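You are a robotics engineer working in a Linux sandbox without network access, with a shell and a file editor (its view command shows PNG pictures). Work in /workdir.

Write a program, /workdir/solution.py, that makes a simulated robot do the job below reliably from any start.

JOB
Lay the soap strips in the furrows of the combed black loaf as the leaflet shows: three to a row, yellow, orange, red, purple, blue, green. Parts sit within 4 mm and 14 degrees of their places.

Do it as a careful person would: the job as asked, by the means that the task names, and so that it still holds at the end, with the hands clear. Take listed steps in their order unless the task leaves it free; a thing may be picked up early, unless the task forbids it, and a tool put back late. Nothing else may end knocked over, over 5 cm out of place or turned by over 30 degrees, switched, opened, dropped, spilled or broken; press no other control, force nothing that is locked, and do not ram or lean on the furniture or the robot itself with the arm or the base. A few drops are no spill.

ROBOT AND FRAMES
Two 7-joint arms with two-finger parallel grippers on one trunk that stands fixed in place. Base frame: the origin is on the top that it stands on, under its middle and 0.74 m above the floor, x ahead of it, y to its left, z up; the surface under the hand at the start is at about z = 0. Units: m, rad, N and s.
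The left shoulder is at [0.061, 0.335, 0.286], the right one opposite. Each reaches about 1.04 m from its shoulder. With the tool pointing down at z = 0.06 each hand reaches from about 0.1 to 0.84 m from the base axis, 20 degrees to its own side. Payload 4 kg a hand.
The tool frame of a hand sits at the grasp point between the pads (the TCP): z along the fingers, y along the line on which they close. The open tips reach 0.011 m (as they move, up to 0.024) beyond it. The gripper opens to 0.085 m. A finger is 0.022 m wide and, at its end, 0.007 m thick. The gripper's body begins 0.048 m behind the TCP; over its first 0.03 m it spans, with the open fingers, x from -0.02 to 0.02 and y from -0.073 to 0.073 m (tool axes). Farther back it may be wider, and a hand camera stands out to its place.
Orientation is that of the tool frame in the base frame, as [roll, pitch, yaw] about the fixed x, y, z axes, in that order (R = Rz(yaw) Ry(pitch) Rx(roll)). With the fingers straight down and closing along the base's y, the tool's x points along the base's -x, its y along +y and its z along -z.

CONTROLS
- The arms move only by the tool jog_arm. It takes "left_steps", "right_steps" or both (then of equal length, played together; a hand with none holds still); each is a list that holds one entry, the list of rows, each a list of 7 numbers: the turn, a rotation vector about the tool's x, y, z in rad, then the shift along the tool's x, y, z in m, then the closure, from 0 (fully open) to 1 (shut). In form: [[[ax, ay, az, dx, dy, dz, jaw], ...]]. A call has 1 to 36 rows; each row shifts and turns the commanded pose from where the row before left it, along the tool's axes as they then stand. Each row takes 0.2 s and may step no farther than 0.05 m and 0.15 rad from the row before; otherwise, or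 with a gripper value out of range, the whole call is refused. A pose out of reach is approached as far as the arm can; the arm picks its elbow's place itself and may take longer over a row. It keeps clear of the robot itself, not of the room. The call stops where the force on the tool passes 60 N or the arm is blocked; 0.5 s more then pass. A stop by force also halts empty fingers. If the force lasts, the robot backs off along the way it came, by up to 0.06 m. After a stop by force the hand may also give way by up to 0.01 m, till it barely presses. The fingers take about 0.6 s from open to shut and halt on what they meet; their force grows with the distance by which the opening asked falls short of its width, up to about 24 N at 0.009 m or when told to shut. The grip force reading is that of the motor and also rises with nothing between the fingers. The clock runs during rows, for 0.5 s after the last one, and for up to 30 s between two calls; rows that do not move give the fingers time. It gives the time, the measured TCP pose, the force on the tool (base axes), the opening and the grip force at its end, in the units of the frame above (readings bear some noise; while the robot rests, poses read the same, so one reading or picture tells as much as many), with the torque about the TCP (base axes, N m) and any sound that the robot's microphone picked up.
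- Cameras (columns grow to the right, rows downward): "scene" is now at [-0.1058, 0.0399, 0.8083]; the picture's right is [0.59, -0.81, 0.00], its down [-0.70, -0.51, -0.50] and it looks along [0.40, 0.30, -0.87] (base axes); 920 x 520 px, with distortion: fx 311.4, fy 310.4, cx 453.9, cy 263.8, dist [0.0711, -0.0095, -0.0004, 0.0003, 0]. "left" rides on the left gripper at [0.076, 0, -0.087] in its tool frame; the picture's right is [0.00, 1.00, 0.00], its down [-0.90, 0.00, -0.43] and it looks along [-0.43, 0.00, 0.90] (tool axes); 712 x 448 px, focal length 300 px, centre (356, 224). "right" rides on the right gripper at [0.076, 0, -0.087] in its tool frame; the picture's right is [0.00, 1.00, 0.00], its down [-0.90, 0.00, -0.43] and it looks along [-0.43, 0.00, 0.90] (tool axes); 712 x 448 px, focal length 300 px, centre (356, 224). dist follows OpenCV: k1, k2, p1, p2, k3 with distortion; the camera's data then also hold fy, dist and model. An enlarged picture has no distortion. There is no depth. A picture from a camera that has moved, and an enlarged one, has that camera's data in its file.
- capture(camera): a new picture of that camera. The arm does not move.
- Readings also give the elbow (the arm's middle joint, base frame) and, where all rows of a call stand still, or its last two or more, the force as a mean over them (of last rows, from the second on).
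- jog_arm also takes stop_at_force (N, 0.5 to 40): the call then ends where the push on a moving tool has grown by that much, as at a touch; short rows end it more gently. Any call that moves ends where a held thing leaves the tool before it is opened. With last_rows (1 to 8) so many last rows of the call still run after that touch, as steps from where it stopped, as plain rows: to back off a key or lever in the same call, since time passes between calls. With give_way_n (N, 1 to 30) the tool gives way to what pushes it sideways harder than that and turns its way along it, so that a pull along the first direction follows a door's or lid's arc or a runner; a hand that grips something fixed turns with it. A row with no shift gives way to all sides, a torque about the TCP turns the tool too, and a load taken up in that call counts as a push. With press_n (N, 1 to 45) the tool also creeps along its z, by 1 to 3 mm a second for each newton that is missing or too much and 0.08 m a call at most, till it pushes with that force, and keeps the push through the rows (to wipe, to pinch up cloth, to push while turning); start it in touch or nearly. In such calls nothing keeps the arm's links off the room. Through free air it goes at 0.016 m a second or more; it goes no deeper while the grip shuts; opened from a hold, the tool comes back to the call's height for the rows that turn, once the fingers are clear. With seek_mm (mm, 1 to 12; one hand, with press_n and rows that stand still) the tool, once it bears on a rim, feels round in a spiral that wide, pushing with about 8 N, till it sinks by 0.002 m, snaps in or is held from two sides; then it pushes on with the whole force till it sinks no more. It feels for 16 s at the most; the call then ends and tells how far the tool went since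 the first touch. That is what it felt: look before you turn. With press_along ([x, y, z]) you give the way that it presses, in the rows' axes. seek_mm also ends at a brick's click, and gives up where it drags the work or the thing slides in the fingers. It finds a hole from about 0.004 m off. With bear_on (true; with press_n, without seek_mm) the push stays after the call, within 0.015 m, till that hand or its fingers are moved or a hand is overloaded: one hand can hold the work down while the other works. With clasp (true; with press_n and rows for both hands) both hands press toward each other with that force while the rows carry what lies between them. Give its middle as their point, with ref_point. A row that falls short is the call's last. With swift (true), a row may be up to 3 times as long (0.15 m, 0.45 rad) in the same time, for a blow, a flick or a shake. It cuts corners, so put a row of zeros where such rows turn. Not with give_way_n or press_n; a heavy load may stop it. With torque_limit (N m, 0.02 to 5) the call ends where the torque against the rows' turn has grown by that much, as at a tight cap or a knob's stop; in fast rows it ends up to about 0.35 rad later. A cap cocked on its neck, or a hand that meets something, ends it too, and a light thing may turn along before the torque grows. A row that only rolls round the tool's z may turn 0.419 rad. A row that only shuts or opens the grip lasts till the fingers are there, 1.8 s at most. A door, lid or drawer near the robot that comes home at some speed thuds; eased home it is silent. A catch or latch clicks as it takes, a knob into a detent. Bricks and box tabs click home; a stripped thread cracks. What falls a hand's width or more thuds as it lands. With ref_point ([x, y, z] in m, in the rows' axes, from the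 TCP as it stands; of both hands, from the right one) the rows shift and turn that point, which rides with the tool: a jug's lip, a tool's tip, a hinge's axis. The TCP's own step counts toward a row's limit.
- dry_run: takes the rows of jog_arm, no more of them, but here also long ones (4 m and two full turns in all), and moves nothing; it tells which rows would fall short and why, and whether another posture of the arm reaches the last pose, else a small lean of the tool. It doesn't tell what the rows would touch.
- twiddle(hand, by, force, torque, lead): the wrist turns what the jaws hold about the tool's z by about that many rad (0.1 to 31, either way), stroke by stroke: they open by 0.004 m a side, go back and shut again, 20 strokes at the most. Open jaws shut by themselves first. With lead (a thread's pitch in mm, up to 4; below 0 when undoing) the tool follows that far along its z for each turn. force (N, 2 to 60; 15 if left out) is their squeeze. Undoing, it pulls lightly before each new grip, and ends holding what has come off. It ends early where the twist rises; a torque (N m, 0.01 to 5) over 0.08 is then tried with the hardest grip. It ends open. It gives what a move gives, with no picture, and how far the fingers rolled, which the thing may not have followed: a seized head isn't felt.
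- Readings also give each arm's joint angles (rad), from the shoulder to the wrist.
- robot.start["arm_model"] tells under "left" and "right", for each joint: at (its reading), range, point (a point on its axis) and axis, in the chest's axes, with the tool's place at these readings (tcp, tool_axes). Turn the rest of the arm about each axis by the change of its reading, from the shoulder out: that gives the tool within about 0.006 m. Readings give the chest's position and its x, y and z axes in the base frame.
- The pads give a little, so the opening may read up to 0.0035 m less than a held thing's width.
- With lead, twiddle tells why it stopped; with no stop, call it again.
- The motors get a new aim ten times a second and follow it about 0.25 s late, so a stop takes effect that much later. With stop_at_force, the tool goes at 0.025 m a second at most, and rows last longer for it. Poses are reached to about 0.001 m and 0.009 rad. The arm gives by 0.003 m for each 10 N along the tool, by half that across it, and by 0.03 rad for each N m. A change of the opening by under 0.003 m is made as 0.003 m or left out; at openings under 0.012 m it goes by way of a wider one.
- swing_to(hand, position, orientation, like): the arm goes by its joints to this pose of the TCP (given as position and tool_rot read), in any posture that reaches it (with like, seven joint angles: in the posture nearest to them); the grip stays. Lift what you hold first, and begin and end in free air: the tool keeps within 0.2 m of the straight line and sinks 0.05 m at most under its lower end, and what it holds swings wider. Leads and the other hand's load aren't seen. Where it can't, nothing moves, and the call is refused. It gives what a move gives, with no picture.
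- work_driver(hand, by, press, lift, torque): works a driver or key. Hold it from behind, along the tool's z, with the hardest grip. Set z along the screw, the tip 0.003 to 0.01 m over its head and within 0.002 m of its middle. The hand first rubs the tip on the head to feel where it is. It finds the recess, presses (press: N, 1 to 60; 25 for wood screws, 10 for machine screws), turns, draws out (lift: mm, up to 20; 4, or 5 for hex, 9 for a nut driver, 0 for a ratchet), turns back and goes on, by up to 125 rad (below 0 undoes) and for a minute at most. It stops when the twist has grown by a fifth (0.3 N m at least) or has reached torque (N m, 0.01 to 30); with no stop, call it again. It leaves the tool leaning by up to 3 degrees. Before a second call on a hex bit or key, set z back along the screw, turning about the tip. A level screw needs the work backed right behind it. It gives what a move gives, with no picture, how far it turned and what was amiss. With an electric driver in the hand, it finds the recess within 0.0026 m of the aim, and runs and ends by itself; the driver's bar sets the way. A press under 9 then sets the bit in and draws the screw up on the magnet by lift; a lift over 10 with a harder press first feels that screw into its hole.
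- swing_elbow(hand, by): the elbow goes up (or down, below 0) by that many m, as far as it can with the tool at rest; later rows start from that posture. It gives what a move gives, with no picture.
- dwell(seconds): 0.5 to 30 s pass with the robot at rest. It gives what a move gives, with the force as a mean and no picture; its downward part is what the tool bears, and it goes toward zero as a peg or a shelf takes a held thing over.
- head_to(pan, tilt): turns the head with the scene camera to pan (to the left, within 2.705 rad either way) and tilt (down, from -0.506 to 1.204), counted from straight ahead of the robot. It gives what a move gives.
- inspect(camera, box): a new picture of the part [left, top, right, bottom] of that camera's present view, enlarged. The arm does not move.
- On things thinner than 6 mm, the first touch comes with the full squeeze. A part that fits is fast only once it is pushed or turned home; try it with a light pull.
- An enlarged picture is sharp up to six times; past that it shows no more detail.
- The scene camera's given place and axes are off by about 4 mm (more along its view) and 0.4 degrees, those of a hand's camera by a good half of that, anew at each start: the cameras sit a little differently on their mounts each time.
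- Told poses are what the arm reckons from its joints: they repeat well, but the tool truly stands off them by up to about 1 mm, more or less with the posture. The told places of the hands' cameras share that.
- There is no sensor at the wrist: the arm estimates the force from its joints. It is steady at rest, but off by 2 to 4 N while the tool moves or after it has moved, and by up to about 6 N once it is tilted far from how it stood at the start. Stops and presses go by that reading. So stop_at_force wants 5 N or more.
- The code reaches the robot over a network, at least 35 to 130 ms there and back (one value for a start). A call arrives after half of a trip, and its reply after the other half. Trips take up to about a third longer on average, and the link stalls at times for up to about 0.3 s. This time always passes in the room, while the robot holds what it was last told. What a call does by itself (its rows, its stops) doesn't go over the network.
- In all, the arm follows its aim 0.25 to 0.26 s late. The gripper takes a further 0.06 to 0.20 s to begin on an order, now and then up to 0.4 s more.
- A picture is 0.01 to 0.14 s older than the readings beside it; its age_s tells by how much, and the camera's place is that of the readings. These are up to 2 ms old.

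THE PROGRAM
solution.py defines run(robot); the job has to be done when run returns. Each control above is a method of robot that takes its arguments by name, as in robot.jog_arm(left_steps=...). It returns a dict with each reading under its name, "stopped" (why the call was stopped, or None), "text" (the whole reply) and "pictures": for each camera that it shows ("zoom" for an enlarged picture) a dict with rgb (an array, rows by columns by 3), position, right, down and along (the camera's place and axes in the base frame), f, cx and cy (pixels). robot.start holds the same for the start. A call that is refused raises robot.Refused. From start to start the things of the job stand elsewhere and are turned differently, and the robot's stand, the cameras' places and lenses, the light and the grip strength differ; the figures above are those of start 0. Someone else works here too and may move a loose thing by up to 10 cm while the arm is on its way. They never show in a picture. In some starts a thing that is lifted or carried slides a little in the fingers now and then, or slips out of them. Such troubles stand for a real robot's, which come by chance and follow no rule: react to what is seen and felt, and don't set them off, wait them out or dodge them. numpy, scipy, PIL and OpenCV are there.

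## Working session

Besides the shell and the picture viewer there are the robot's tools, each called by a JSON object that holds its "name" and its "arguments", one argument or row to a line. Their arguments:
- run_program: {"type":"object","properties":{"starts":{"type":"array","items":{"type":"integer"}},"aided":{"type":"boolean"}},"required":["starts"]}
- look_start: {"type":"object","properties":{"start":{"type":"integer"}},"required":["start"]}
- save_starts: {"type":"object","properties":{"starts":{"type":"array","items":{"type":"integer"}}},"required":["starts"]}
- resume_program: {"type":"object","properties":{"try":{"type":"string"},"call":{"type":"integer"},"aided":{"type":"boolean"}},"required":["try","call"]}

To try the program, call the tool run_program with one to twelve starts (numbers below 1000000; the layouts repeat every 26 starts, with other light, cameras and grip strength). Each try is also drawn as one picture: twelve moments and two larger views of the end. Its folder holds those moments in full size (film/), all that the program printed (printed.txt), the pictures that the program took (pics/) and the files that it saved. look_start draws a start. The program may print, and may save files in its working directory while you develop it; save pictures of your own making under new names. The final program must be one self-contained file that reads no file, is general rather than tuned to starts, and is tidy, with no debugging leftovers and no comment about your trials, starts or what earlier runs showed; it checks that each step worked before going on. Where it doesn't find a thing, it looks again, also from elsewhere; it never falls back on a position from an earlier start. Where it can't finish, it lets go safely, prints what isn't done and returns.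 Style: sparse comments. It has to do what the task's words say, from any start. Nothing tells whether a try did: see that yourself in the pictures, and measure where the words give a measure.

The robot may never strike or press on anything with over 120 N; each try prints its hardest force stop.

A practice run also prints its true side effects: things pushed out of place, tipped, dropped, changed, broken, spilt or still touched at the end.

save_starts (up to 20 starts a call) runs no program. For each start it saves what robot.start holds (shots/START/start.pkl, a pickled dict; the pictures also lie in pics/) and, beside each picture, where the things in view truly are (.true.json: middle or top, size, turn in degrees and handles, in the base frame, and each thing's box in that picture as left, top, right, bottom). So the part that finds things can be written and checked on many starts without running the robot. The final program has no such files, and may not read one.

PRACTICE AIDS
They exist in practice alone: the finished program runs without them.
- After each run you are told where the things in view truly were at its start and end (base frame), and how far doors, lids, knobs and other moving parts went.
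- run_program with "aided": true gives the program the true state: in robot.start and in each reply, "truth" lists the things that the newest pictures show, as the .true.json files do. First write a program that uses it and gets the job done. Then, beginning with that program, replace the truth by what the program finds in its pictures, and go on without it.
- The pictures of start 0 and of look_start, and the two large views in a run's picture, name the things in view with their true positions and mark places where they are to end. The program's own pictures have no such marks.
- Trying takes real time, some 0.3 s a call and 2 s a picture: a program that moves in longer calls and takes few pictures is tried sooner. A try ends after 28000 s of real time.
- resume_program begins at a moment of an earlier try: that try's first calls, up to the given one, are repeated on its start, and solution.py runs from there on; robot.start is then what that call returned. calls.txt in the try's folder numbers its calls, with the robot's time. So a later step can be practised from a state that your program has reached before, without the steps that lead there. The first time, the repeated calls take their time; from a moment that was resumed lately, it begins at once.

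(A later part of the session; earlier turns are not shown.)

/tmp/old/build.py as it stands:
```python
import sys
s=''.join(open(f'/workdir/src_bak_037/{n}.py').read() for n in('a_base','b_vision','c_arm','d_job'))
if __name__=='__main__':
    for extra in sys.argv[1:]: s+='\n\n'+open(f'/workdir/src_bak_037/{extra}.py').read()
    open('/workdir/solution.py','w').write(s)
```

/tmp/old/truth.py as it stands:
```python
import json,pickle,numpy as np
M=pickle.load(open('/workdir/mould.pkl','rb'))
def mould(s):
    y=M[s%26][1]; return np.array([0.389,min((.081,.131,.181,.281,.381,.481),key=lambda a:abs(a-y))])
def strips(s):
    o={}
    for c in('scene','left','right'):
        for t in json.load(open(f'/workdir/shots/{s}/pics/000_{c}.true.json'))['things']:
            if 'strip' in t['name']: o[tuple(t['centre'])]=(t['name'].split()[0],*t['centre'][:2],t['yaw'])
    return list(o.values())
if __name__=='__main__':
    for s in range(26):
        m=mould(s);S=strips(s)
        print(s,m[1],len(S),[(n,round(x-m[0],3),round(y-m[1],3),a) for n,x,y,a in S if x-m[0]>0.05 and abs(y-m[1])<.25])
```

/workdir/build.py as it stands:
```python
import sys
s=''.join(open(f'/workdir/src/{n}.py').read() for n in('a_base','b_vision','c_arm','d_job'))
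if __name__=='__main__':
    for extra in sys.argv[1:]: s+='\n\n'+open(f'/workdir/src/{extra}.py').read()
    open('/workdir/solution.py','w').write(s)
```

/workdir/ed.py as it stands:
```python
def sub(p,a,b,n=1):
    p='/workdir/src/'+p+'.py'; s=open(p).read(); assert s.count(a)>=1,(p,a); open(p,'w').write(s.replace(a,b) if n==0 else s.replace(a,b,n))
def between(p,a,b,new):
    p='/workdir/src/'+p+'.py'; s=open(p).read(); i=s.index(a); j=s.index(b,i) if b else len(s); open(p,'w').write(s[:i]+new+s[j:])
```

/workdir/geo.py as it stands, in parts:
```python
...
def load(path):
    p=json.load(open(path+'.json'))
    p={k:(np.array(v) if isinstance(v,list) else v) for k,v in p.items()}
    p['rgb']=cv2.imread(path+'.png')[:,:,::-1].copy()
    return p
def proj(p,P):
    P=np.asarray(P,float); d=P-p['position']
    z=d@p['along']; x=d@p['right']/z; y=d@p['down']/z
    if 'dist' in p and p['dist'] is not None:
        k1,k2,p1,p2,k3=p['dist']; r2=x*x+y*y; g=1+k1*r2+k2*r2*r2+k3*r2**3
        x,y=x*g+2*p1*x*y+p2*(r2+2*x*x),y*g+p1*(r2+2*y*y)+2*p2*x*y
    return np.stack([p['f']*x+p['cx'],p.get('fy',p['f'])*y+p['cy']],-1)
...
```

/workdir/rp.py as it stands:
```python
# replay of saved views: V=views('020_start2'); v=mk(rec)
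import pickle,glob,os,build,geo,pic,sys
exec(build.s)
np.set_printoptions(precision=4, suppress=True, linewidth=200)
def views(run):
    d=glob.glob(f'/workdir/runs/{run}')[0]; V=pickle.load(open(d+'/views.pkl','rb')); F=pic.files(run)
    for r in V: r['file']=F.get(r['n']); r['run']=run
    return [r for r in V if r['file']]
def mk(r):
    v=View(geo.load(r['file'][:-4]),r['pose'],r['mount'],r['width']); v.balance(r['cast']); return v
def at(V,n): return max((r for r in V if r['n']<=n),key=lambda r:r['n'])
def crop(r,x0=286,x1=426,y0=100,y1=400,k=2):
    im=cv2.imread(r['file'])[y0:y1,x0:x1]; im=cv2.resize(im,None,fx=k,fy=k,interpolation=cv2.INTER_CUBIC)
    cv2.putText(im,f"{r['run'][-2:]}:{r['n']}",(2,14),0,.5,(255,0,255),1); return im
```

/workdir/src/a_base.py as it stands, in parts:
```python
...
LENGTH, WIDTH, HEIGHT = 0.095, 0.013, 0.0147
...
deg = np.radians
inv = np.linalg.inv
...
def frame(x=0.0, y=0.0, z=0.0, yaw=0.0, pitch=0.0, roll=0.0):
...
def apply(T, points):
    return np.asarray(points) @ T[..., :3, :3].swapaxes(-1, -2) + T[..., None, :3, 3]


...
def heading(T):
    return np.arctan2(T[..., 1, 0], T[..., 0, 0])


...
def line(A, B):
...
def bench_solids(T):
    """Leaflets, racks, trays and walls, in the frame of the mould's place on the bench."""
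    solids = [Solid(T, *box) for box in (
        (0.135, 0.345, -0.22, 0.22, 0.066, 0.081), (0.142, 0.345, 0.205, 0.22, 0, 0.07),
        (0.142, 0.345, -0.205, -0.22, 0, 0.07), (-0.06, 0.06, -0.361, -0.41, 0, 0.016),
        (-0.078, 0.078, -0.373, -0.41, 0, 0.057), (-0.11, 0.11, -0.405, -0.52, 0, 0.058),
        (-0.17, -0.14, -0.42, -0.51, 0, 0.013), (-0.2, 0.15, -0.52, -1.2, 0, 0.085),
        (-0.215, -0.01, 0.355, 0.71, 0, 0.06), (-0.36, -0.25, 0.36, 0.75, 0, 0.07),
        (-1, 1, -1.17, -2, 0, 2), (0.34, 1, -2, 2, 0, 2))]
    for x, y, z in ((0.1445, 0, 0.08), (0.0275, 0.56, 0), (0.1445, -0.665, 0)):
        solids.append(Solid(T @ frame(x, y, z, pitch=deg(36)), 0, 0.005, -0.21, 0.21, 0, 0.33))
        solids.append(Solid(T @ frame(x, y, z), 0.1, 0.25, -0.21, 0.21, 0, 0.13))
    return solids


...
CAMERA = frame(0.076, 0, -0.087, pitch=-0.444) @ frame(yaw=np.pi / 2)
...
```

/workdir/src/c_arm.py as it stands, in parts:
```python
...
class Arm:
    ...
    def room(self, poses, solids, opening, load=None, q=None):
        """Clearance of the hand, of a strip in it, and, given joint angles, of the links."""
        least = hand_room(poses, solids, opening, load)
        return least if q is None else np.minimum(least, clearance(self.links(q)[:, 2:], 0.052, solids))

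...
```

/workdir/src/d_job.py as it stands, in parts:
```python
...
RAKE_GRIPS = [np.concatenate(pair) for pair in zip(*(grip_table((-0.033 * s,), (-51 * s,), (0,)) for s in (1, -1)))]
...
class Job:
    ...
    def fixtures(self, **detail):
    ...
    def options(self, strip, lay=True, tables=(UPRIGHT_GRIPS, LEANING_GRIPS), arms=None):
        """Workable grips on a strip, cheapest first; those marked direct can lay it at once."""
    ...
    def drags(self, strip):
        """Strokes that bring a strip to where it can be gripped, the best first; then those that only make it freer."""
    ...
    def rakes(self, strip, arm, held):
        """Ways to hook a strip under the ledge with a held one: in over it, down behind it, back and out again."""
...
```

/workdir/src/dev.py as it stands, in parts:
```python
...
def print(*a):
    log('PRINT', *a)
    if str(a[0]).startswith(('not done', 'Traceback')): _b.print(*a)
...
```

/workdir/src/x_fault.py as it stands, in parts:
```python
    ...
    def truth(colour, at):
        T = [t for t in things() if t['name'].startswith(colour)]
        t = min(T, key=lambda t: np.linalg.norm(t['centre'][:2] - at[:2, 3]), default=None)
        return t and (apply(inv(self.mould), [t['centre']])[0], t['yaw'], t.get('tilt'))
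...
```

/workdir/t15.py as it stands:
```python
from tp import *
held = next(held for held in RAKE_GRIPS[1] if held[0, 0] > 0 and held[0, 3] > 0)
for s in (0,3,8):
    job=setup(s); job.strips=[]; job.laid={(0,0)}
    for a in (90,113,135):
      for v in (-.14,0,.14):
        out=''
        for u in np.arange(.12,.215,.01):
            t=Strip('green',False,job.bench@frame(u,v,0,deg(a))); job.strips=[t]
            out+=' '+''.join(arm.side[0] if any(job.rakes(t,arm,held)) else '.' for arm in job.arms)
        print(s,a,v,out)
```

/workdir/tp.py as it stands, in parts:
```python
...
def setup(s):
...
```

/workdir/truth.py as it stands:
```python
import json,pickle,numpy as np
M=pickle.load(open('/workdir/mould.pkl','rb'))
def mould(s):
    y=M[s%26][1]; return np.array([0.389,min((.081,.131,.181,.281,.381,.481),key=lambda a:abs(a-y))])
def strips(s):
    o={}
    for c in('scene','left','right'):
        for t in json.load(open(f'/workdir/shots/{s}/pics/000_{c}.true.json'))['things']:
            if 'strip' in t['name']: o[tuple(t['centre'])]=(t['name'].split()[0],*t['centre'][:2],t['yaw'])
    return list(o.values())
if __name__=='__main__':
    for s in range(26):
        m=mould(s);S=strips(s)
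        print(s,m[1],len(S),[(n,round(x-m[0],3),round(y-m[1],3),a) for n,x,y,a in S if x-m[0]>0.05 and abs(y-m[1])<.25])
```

View /tmp/m.png

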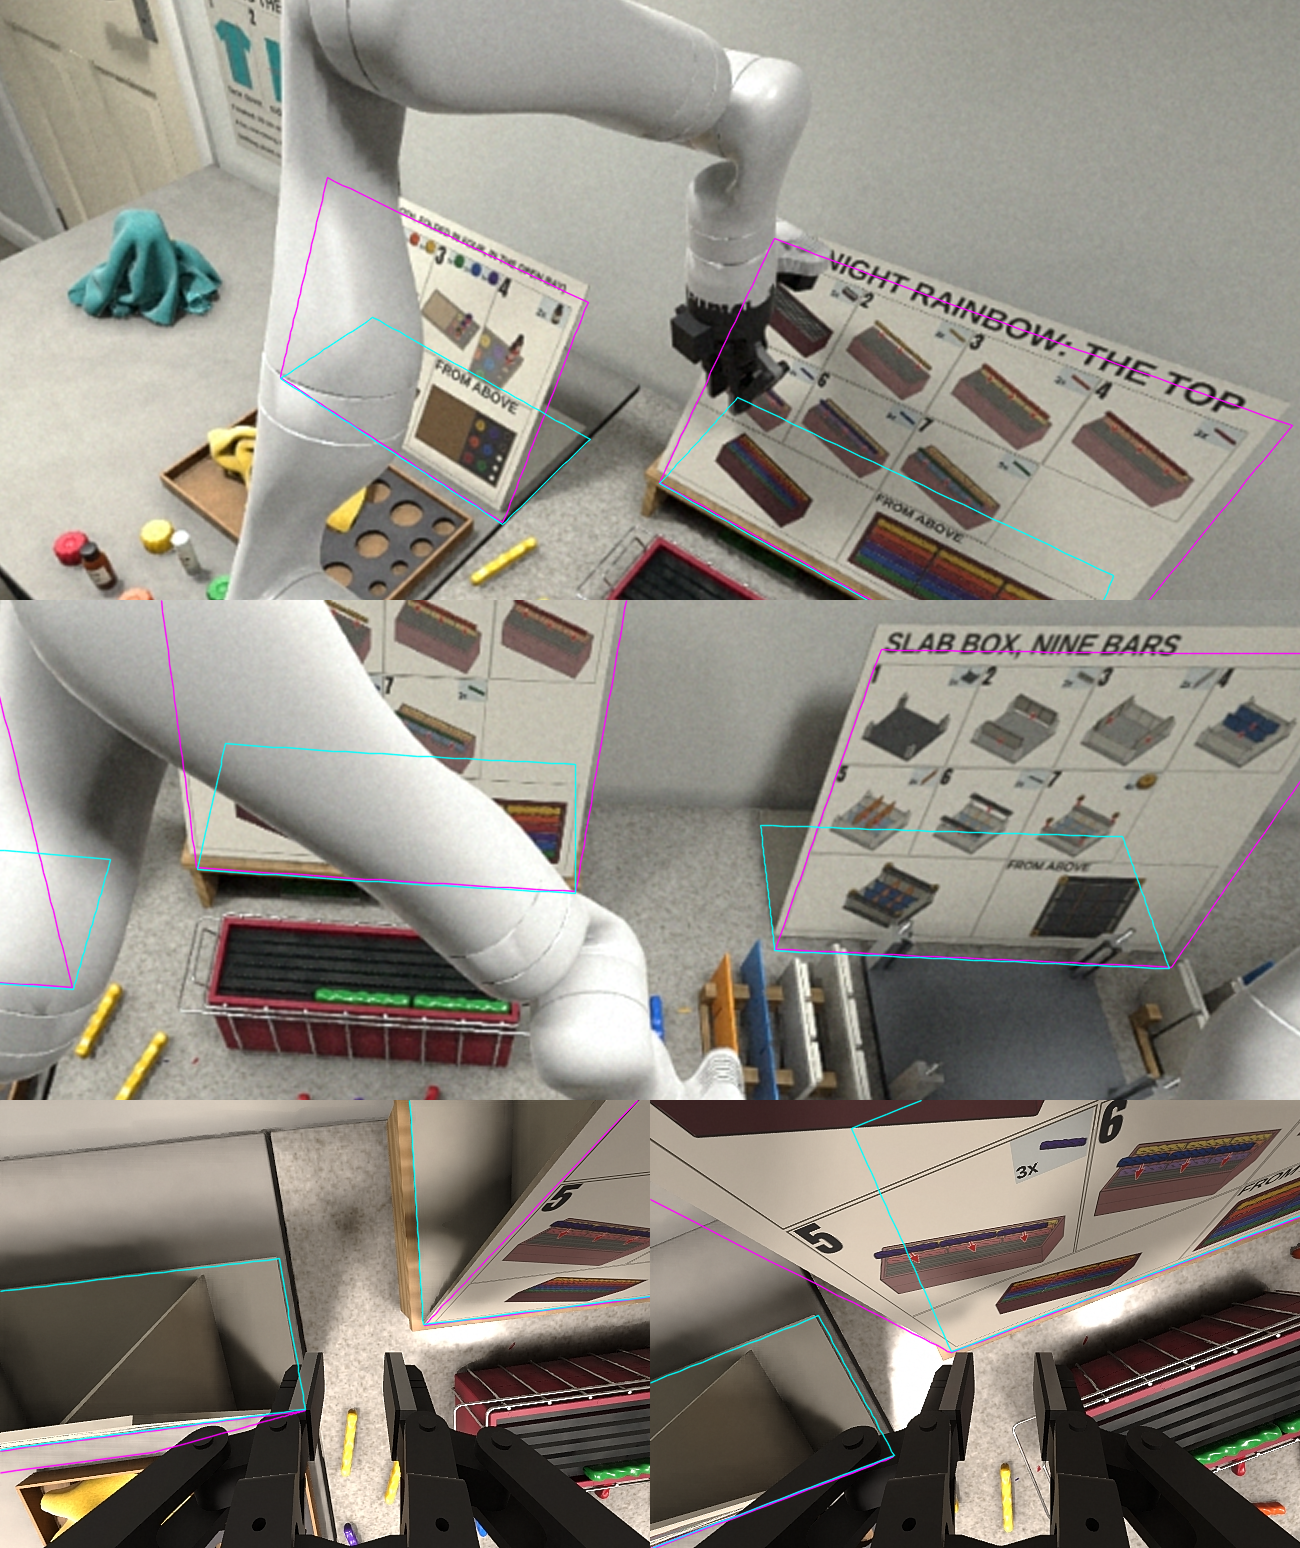

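```bash
cd /workdir && python - <<'EOF'
import cv2,numpy as np
ims=[]
for n in (199,202,205,208):
    im=cv2.imread(f'runs/042_start112/pics/{n}_left.png')
    for x in range(0,712,50): cv2.line(im,(x,0),(x,6),(255,0,255),1); cv2.putText(im,str(x),(x+1,16),0,.35,(255,0,255),1)
    for y in range(0,448,50): cv2.line(im,(0,y),(6,y),(255,0,255),1); cv2.putText(im,str(y),(8,y+4),0,.35,(255,0,255),1)
    ims.append(im)
cv2.imwrite('/tmp/m.png',np.vstack([np.hstack(ims[:2]),np.hstack(ims[2:])]))
EOF
```

```text
(no output)
```

View /tmp/m.png

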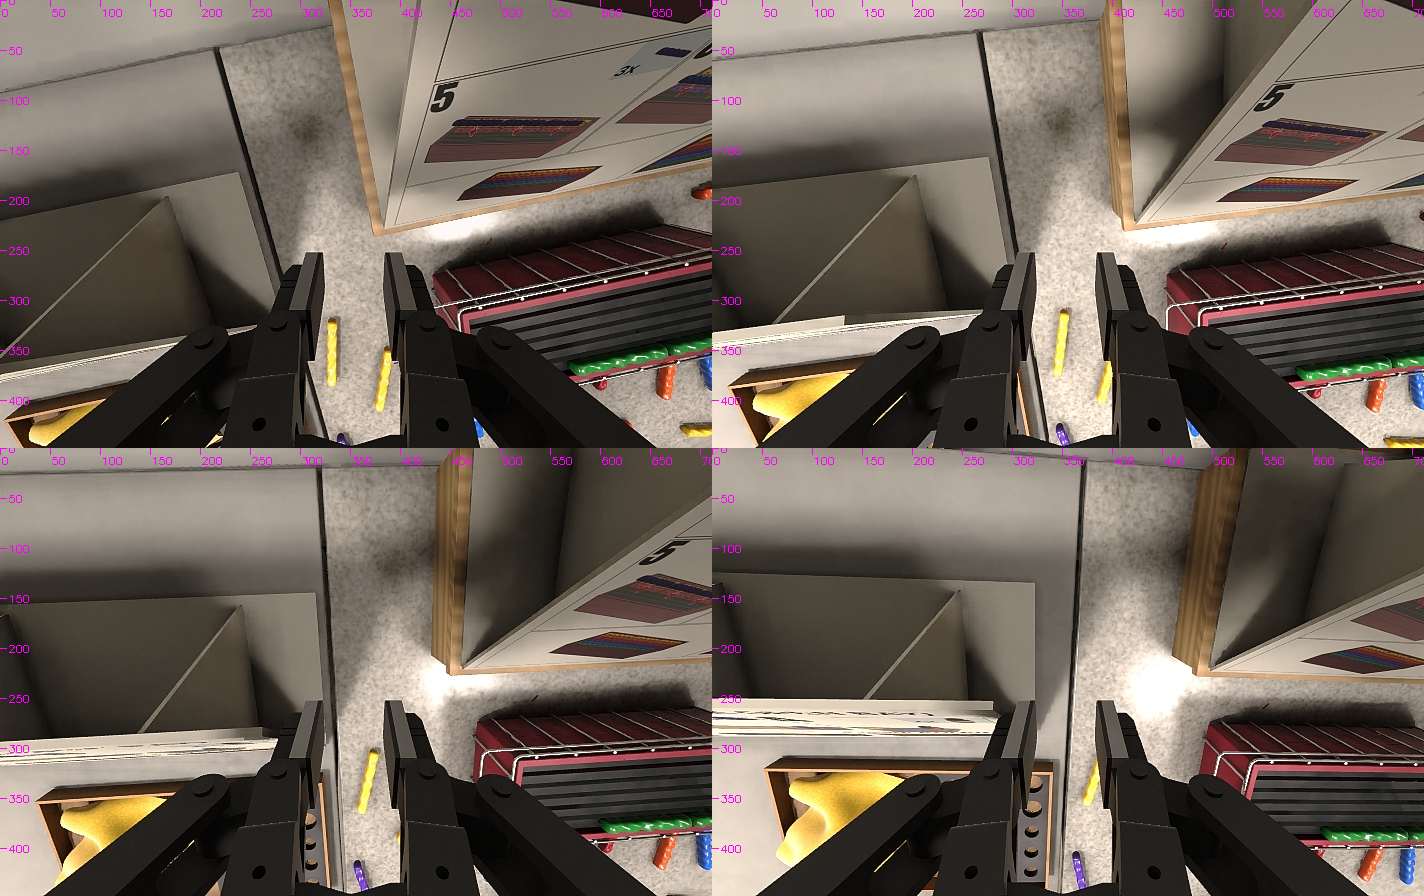

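```bash
cd /workdir && cat > t19.py <<'EOF'
from rp import *
L=lambda n,c='left':geo.load(f'runs/042_start112/pics/{n}_{c}')
def ony(p,uv,y):
    d=geo.ray(p,uv); return p['position']+d*((y-p['position'][1])/d[1])-[.389,.081,0]
print('gift top corner',geo.tri([L(202),L(205),L(208)],[(132,316),(263,280),(281,253)]))
for n,uv in((202,(132,316)),(202,(133,324)),(205,(263,280)),(208,(281,253))): print(n,ony(L(n),uv,.431))
print('rainbow edge')
for n,uv in((202,(424,223)),(202,(630,0)),(205,(463,220)),(205,(711,50)),(208,(499,222)),(208,(711,135))): print(n,ony(L(n),uv,.291))
s=L(194,'scene'); 
for nm,uv,y in(('gift top',(300+429/2,60+265/2),.431),('gift bot',(300+343/2,60+489/2),.431),('rb bot',(300+498/2,60+447/2),.291),('rb right bot',(300+903/2,60+675/2),-.129)): print(nm,ony(s,uv,y))
s=L(189,'scene')
for nm,uv,y in(('slab top',(250+878/2,(706-680)/2),.081-.455),('slab bot',(250+777/2,(1015-680)/2),.081-.455)): print(nm,ony(s,uv,y))
EOF
python t19.py
```

```text
gift top corner (array([0.5508, 0.462 , 0.2244]), [array([ 8.3852, -3.8181]), array([-36.6389,   1.4709]), array([28.9329,  4.1342])])
202 [0.1821 0.35   0.2681]
202 [0.1797 0.35   0.2687]
205 [0.183  0.35   0.2707]
208 [0.2561 0.35   0.4569]
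rainbow edge
202 [0.1471 0.21   0.0849]
202 [0.2496 0.21   0.2774]
205 [0.1475 0.21   0.0858]
205 [0.2462 0.21   0.2616]
208 [0.1474 0.21   0.0855]
208 [0.2276 0.21   0.2351]
gift top [0.1665 0.35   0.2873]
gift bot [0.0286 0.35   0.0276]
rb bot [0.1309 0.21   0.1198]
rb right bot [ 0.1671 -0.21    0.0716]
slab top [ 0.311  -0.455   0.2681]
slab bot [ 0.1568 -0.455   0.0114]
```

```bash
cd /workdir && python - <<'EOF'
from ed import *
sub('a_base',"frame(x, y, z, pitch=deg(36)), 0, 0.005, -0.21, 0.21, 0, 0.33)","frame(x, y, z, pitch=deg(29)), 0, 0.012, -0.21, 0.21, 0, 0.31)")
EOF
python build.py; cat > t18.py <<'EOF'
from rp import *
def draw(path,bench,k=1):
    p=geo.load(path); im=p['rgb'][:,:,::-1].copy(); im=cv2.resize(im,None,fx=k,fy=k,interpolation=cv2.INTER_CUBIC)
    def seg(a,b,c):
        P=np.linspace(a,b,60); d=P-p['position']; P=P[d@p['along']>.35*np.linalg.norm(d,axis=1)]
        if len(P)<2: return
        uv=geo.proj(p,P); uv=uv[(abs(uv)<1500).all(1)]
        if len(uv)>1: cv2.polylines(im,[((uv+.5)*k).astype(np.int32)],False,c,1,cv2.LINE_AA)
    for s in bench_solids(bench):
        if s.half.max()>.9: continue
        C=np.array(list(itertools.product((-1,1),repeat=3))); P=(C*s.half)@s.R.T+s.centre
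        for i in range(8):
            for j in range(i):
                if (C[i]!=C[j]).sum()==1: seg(P[i],P[j],(255,0,255) if C[i][2]==C[j][2]==1 else (255,255,0))
    return im
if __name__=='__main__':
    # hand pictures that look at the left and right clutter
    import random; random.seed(int(sys.argv[1])); ims=[]
    for target in ((-.3,.45,.03),(-.1,.45,.03),(0,-.45,.03),(0,-.6,.05),(-.05,-.85,.05),(.15,-.5,.2)):
        C=[]
        for run in ('034_start100','034_start101','034_start103','034_start105','034_start107','034_start109','039_start112'):
            for r in views(run):
                if r['box'] is None and r['bench'] is not None:
                    l=apply(inv(r['pose']@CAMERA)@r['bench'],[target])[0]
                    if l[2]>.1 and abs(l[0])<.7*l[2] and -.5*l[2]<l[1]<0: C.append((np.linalg.norm(l)+.15*random.random(),r['file'],r['bench']))
        if C: _,f,b=min(C,key=lambda c:c[0]); ims.append(draw(f[:-4],b))
        else: ims.append(np.zeros((448,712,3),np.uint8))
    cv2.imwrite('/tmp/m.png',np.vstack([np.hstack(ims[i:i+2]) for i in (0,2,4)]))
EOF
python t18.py 1
```

```text
Traceback (most recent call last):
  File "/workdir/t18.py", line 22, in <module>
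    for r in views(run):
             ~~~~~^^^^^
  File "/workdir/rp.py", line 6, in views
    d=glob.glob(f'/workdir/runs/{run}')[0]; V=pickle.load(open(d+'/views.pkl','rb')); F=pic.files(run)
      ~~~~~~~~~~~~~~~~~~~~~~~~~~~~~~~~~^^^
IndexError: list index out of range
```

View /tmp/m.png

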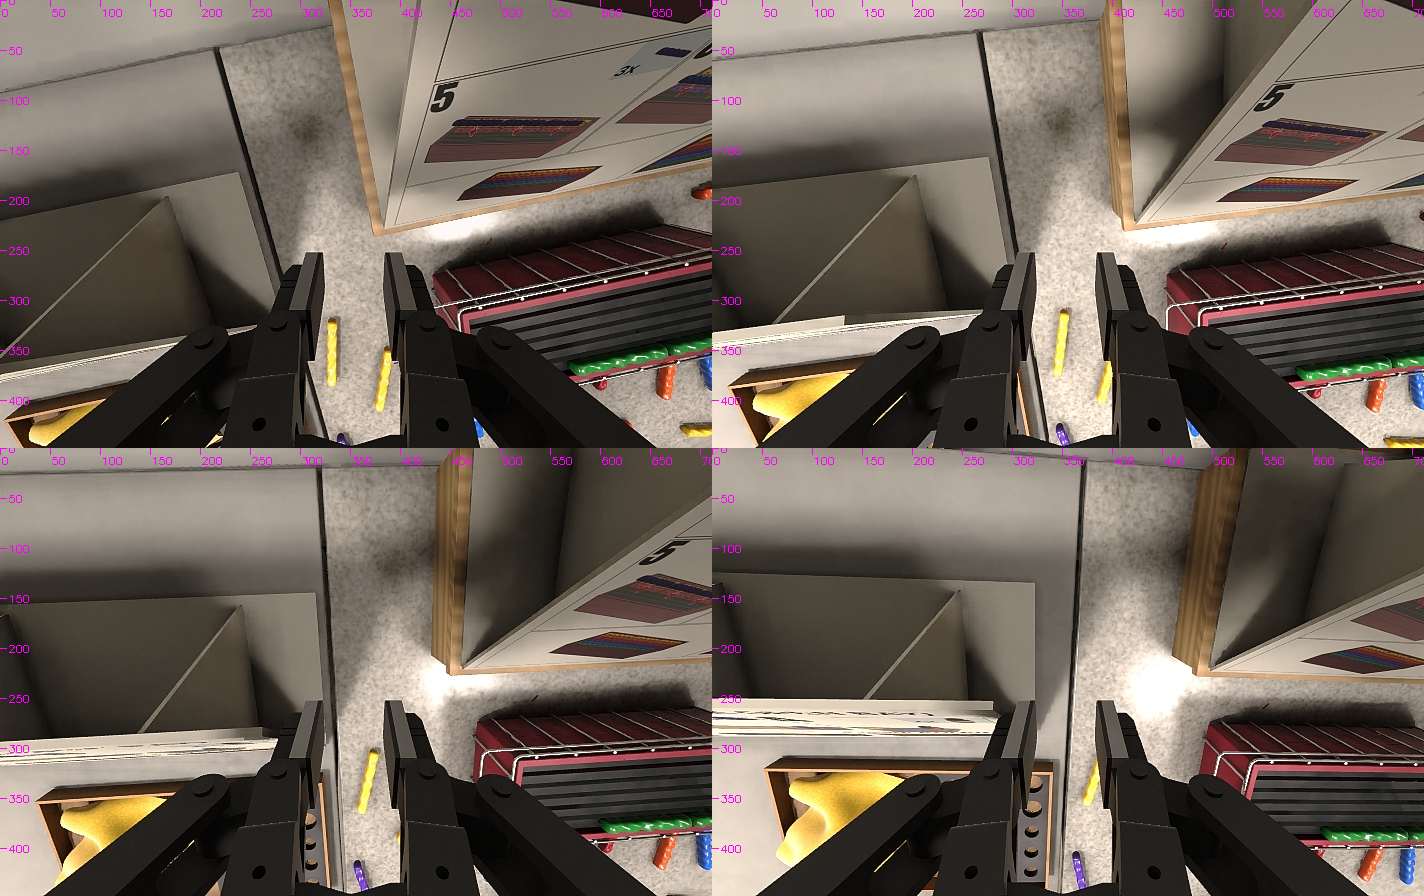

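```bash
cd /workdir && ls runs | grep 034 | tr '\n' ' '; sed -i "s/'034_start100',/'034_start102',/" t18.py && python t18.py 1
```

```text
034_start101 034_start102 034_start103 034_start104 034_start105 034_start106 034_start107 034_start108 034_start109 034_start110 034_start111 034_start39 
```

View /tmp/m.png

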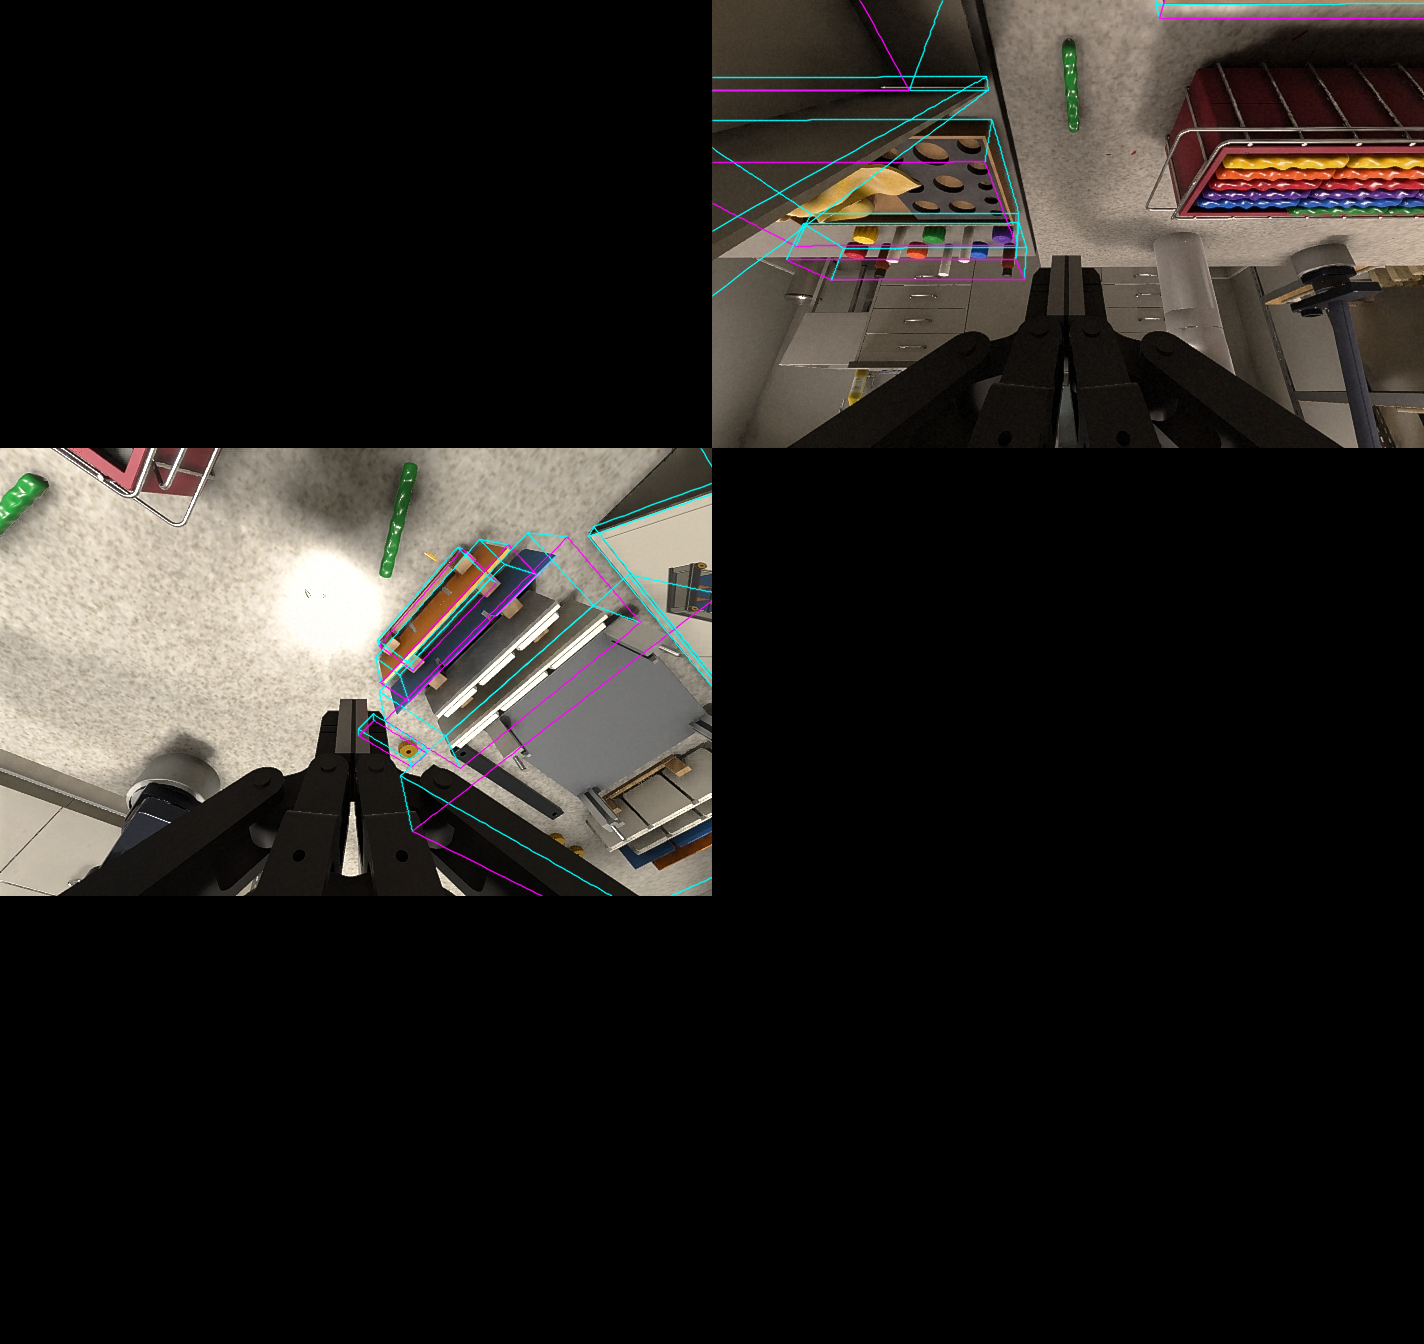

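```bash
cd /workdir && cat > t20.py <<'EOF'
from t18 import *
import truth
ims=[draw(f'shots/{s}/pics/000_scene',frame(*truth.mould(s)),1.5) for s in (0,8)]
cv2.imwrite('/tmp/m.png',np.vstack([im[:560] for im in ims]))
EOF
python t20.py; sed -n 14,40p tp.py; (timeout 560 python tp.py 0 1 2 3 4 5 6 7 8 9 10 11 12 > /tmp/a.txt 2>&1 &  timeout 560 python tp.py 13 14 15 16 17 18 19 20 21 22 23 24 25 > /tmp/b.txt 2>&1; wait); cat /tmp/a.txt /tmp/b.txt | cut -c1-330
```

```text
    return job
if __name__=='__main__':
  for s in map(int,sys.argv[1:]):
    job=setup(s); t0=time.time(); out=[]
    for t in job.strips:
        o=next(job.options(t),None); rel=np.round((inv(job.mould)@t.pose)[:2,3],3)
        if o is None:
            t1=time.time(); p=next(job.drags(t),None)
            out.append(f'\n   STUCK {t.colour} {rel} {np.degrees(heading(t.pose)):.0f} '+(f'drag {p.arm.side} {np.round(p.move[:2],3)} blockers {len(p.blockers)} cost {p.cost:.1f} {time.time()-t1:.1f}s' if p else 'NONE')+'\n  ')
        else: out.append(o.arm.side[0]+('' if o.direct else '*')+(f'({o.gap*1000:.0f})' if o.gap<.009 else '')+('' if abs(o.grip[0,2])<.01 else f'p{np.degrees(np.arcsin(o.grip[0,2])):.0f}'))
    print(s,len(job.placers),f'{time.time()-t0:.1f}s',*out)
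def cells(job):
    x, y = np.hstack([grid(np.arange(-0.45, 0.31, 0.03), np.arange(-0.57, 0.58, 0.03)), grid((-0.066, 0.066), np.arange(-0.15, 0.16, 0.03)), grid((-0.03, 0, 0.03), (-0.169, 0.169))])
    c = apply(job.bench, np.c_[x, y, np.full(len(x), 0.012)])
    free = clearance(c[:, None], 0, job.fixtures()) > 0.008
    job.cells, job.seen = c[free], np.ones(free.sum(), bool); job.seen[0] = False
    job.weights = np.where((np.hypot(x, y) < 0.42) & (x < 0.17) & (abs(y) < 0.37), 1, 0.1)[free]
def put(arm,q): arm.q=np.array(q,float); arm.pose=arm.forward(arm.q[None])[0][0]
Traceback (most recent call last):
  File "/workdir/tp.py", line 23, in <module>
    else: out.append(o.arm.side[0]+('' if o.direct else '*')+(f'({o.gap*1000:.0f})' if o.gap<.009 else '')+('' if abs(o.grip[0,2])<.01 else f'p{np.degrees(np.arcsin(o.grip[0,2])):.0f}'))
                                                                                       ^^^^^
AttributeError: 'types.SimpleNamespace' object has no attribute 'gap'
Traceback (most recent call last):
  File "/workdir/tp.py", line 23, in <module>
    else: out.append(o.arm.side[0]+('' if o.direct else '*')+(f'({o.gap*1000:.0f})' if o.gap<.009 else '')+('' if abs(o.grip[0,2])<.01 else f'p{np.degrees(np.arcsin(o.grip[0,2])):.0f}'))
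                                                                                       ^^^^^
AttributeError: 'types.SimpleNamespace' object has no attribute 'gap'
```

View /tmp/m.png

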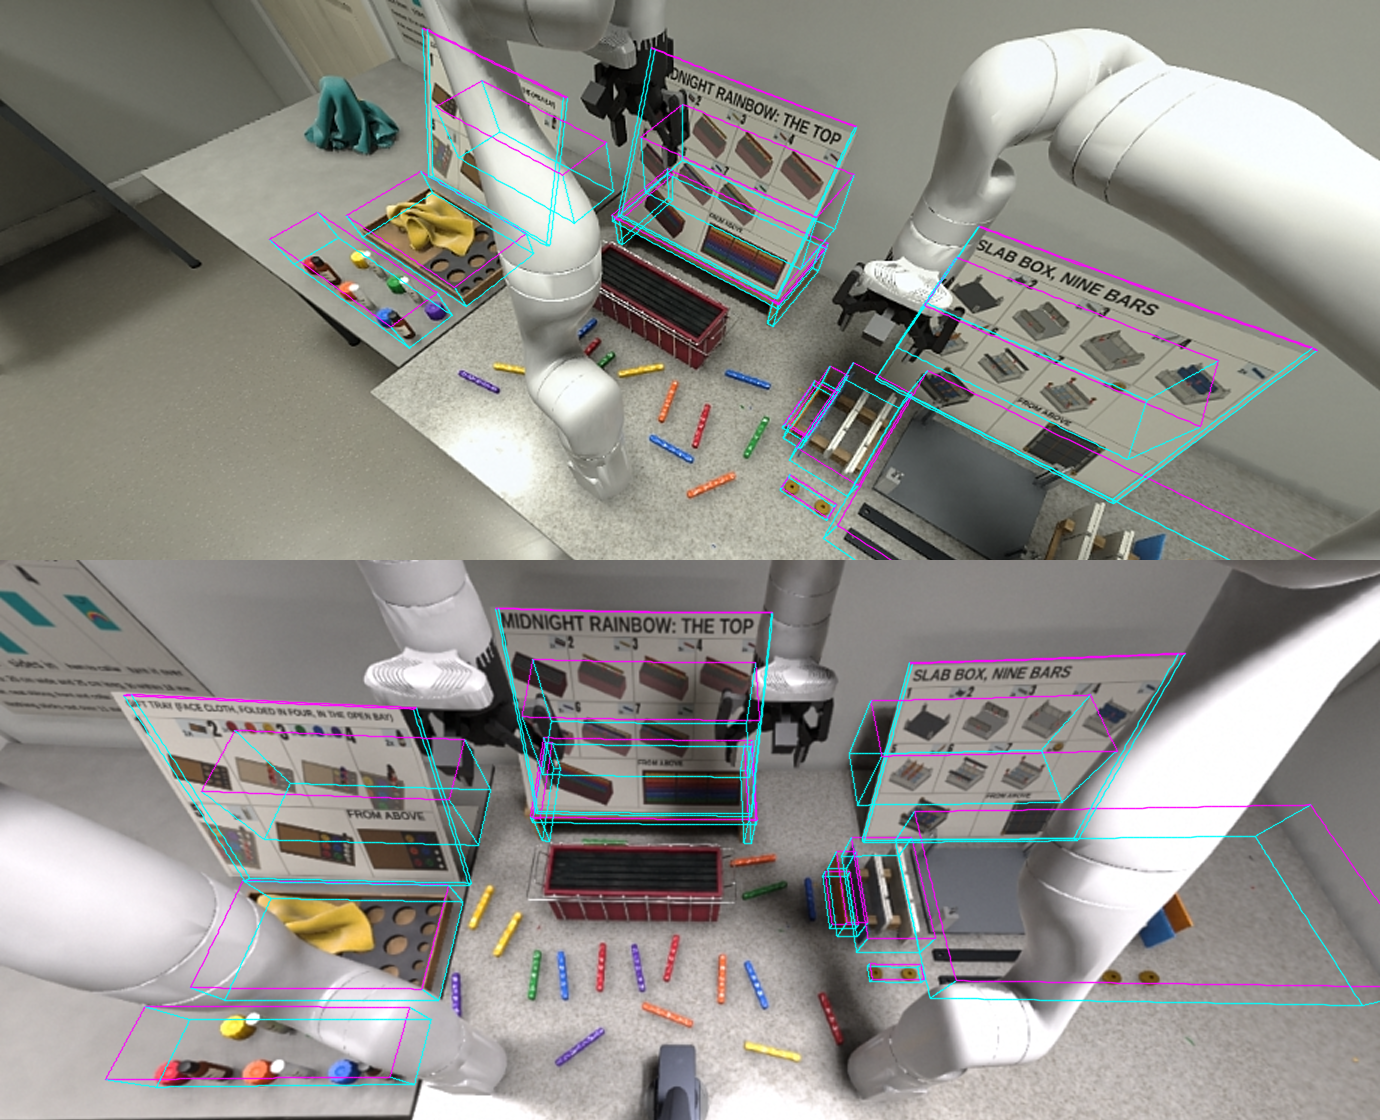

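```bash
cd /workdir && cat > t21.py <<'EOF'
from tp import *
held = next(held for held in RAKE_GRIPS[1] if held[0, 0] > 0 and held[0, 3] > 0)
for s in map(int,sys.argv[1:]):
    job=setup(s); out=[]
    for t in job.strips:
        o=next(job.options(t),None); rel=np.round((inv(job.mould)@t.pose)[:2,3],3)
        if o is None:
            p=next(job.drags(t),None)
            out.append(f'{t.colour}{rel}{np.degrees(heading(t.pose)):.0f}:'+(f'{"push" if p.force<10 else "drag"} {p.arm.side[0]} b{len(p.blockers)}' if p else 'rake' if any(any(job.rakes(t,a,held)) for a in job.arms) else 'NONE'))
    print(s,len(job.placers),*out,flush=True)
EOF
(timeout 560 python t21.py 0 1 2 3 4 5 6 7 8 9 10 11 12 > /tmp/a.txt 2>&1 &  timeout 560 python t21.py 13 14 15 16 17 18 19 20 21 22 23 24 25 > /tmp/b.txt 2>&1; wait); cat /tmp/a.txt /tmp/b.txt | cut -c1-250; python t15.py | head -9
```

```text
0 1 red[ 0.101 -0.057]-67:drag l b0
1 2
2 2 yellow[-0.009  0.229]-12:drag l b0
3 1 purple[0.118 0.117]-90:drag l b0
4 1
5 1
6 2 red[ 0.112 -0.076]-86:drag l b0
7 1 yellow[0.018 0.219]-3:drag l b1
8 2 blue[ 0.002 -0.335]1:drag l b0
9 1 orange[ 0.105 -0.007]100:drag l b0
10 1
11 2
12 1
13 1
14 2 yellow[-0.147  0.299]1:drag l b1 red[0.098 0.04 ]77:drag l b1
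15 1 blue[-0.14   0.109]0:drag r b0
16 1 yellow[0.008 0.224]1:drag l b0
17 2 purple[-0.001  0.231]171:drag l b0
18 1
19 2
20 2
21 1 purple[0.091 0.054]92:drag l b0
22 1 yellow[0.027 0.215]-6:drag l b0
23 1 purple[0.1   0.186]-102:drag l b0
24 1 yellow[-0.012  0.212]-2:drag l b0
25 2 red[ 0.059 -0.22 ]8:drag l b0
0 90 -0.14  .. .. .. .. .. .. .. .. .. ..
0 90 0  .. .. .. .. .. .. .. .. .. ..
0 90 0.14  .. .. .. .. .. .. .. .. .. ..
0 113 -0.14  .. .. .. .. .. .. .. .. .. ..
0 113 0  .. .. .. .. .. .. .. .. .. ..
0 113 0.14  .. .. .. .. .. .. .. .. .. ..
0 135 -0.14  .. .. .. .. .. .. .. .. .. ..
0 135 0  .. .. .. .. .. .. .. .. .. ..
0 135 0.14  .. .. .. .. .. .. .. .. .. ..
```

```bash
cd /workdir && cat > t14.py <<'EOF'
from tp import *
job=setup(0); job.strips=[]; job.laid={(0,0)}; F=job.fixtures(); arm=job.arms[0]
held = next(held for held in RAKE_GRIPS[1] if held[0, 0] > 0 and held[0, 3] > 0)
for z in (.003,.021,.05,.08,.12):
    out=[]
    for u in np.r_[.1,.105,.11,.115,np.arange(.12,.201,.01)]:
        steep=np.arange(10,66,1.)
        low=job.bench@frame(u,0,z,0,deg(steep))@frame(-LENGTH/2)@inv(held)
        r=arm.room(low,F,WIDTH,held); i=r.argmax()
        out.append(f'{u:.3f}:{steep[i]:.0f}/{r[i]*1000:.0f}')
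    print(' ',z,' '.join(out))
EOF
python t14.py
```

```text
  0.003 0.100:63/-0 0.105:61/1 0.110:59/4 0.115:57/6 0.120:55/9 0.130:51/13 0.140:47/15 0.150:44/16 0.160:40/17 0.170:35/16 0.180:29/13 0.190:25/10 0.200:22/6
  0.021 0.100:64/2 0.105:62/4 0.110:60/6 0.115:59/8 0.120:57/11 0.130:53/15 0.140:44/15 0.150:37/13 0.160:33/10 0.170:29/9 0.180:24/8 0.190:21/9 0.200:16/4
  0.05 0.100:64/15 0.105:62/17 0.110:58/17 0.115:52/13 0.120:47/9 0.130:37/2 0.140:25/-0 0.150:19/-1 0.160:15/-1 0.170:13/-1 0.180:11/-0 0.190:10/-17 0.200:10/-17
  0.08 0.100:62/26 0.105:52/23 0.110:43/20 0.115:36/16 0.120:30/13 0.130:21/5 0.140:40/2 0.150:11/-1 0.160:10/-17 0.170:10/-17 0.180:10/-17 0.190:10/-17 0.200:10/-17
  0.12 0.100:17/30 0.105:15/30 0.110:14/30 0.115:13/30 0.120:12/30 0.130:11/30 0.140:10/25 0.150:10/17 0.160:10/8 0.170:10/-1 0.180:10/-17 0.190:10/-17 0.200:10/-17
```

```bash
cd /workdir && awk '{n=substr($0,2,4)+0} n>=146 && n<=214' runs/039_start60/log.txt | cut -c1-170 | grep -v "None\|drag\|rake"; sed -n 149,211p runs/039_start60/calls.txt | tr '\n' ';' | sed 's/ s jog_arm/j/g; s/ s capture/C/g; s/ s dry_run/d/g'
```

```text
[ 146  224.1]   known 16 seen 0.66 True blue(0.391,-0.236,-179) yellow(0.362,0.377,167) orange(0.480,-0.147,101) yellow(0.306,0.319,161) orange(0.219,-0.078,177) orange(0
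[ 146  224.1] pick green(0.553,0.150,83)
[ 146  224.1] look_at green(0.553,0.150,83) left
[ 146  224.1] pick green(0.553,0.150,83)
[ 146  224.1] look_at green(0.553,0.150,83) left
[ 146  224.1] pick green(0.553,0.150,83)
[ 146  224.1] pick red(0.148,-0.265,14)
[ 146  224.1] look_at red(0.148,-0.265,14) right
[ 149  231.8] pick green(0.553,0.150,83)
[ 149  231.8] pick purple(0.327,-0.188,180)
[ 149  231.8] park right
[ 160  254.4]   -> <left direct=False gap=0 w=0.0127 at=0.052 p=-51 r=0> held [0.013 0.   ] q [ 1.759  0.946  0.016  1.573  1.009  1.117 -2.45 ]
[ 164  274.9] set_down left
[ 171  285.7] look_at green(0.553,0.150,83) left
[ 171  285.7] pick green(0.553,0.150,83)
[ 171  285.7] pick purple(0.389,-0.188,180)
[ 178  295.0]   -> <left direct=False gap=0 w=0.0127 at=0.052 p=-51 r=0> held [0.013 0.   ] q [ 1.634  0.939  0.     1.593  1.094  1.063 -2.428]
[ 182  315.4] set_down left
[ 189  327.4] look_at green(0.553,0.150,83) left
[ 189  327.4] pick green(0.553,0.150,83)
[ 189  327.4] pick blue(0.209,-0.139,19)
[ 189  327.4] pick green(0.553,0.150,83)
[ 189  327.4] pick purple(0.119,0.171,90)
[ 197  340.4]   -> <left direct=False gap=0 w=0.0127 at=-0.052 p=51 r=0> held [ 0.013 -0.   ] q [ 1.751  0.831  0.476  1.845 -0.101  1.41  -2.763]
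[ 201  362.1] set_down left
[ 208  372.9] look_at green(0.553,0.150,83) left
[ 208  372.9] forget green(0.553,0.150,83)
[ 208  372.9] survey
[ 211  379.7]   known 16 seen 0.68 True blue(0.392,-0.236,-179) yellow(0.361,0.380,167) orange(0.481,-0.148,100) yellow(0.305,0.322,161) orange(0.219,-0.078,177) orange(0
[ 211  379.7] pick green(0.488,0.160,78)
[ 211  379.7] look_at green(0.488,0.160,78) left
[ 214  386.8] pick green(0.488,0.159,78)
149 231.9C;150 233.1d;151 237.4j;152 237.5d;153 245.3j;154 246.3j;155 247.2j;156 247.5C;157 249.2j;158 251.3j;159 252.6j;160 254.4j;161 254.5d;162 259.1j;163 267.1j;164 274.9j;165 275.2d;166 279.6j;167 280.9j;168 283.0j;169 284.1j;170 285.7j;171 285.8C;172 287.3d;173 288.3j;174 288.4C;175 290.0j;176 292.0j;177 293.4j;178 295.0j;179 295.1d;180 299.7j;181 307.7j;182 315.4j;183 315.9d;184 321.7j;185 323.1j;186 324.6j;187 325.8j;188 327.4j;189 327.5C;190 330.1d;191 331.1j;192 331.1C;193 332.6j;194 333.6j;195 337.2j;196 338.7j;197 340.4j;198 340.6d;199 346.3j;200 354.4j;201 362.1j;202 362.5d;203 367.1j;204 368.5j;205 370.1j;206 371.3j;207 372.9j;208 372.9C;209 376.3d;210 379.7j;211 379.8C;
```

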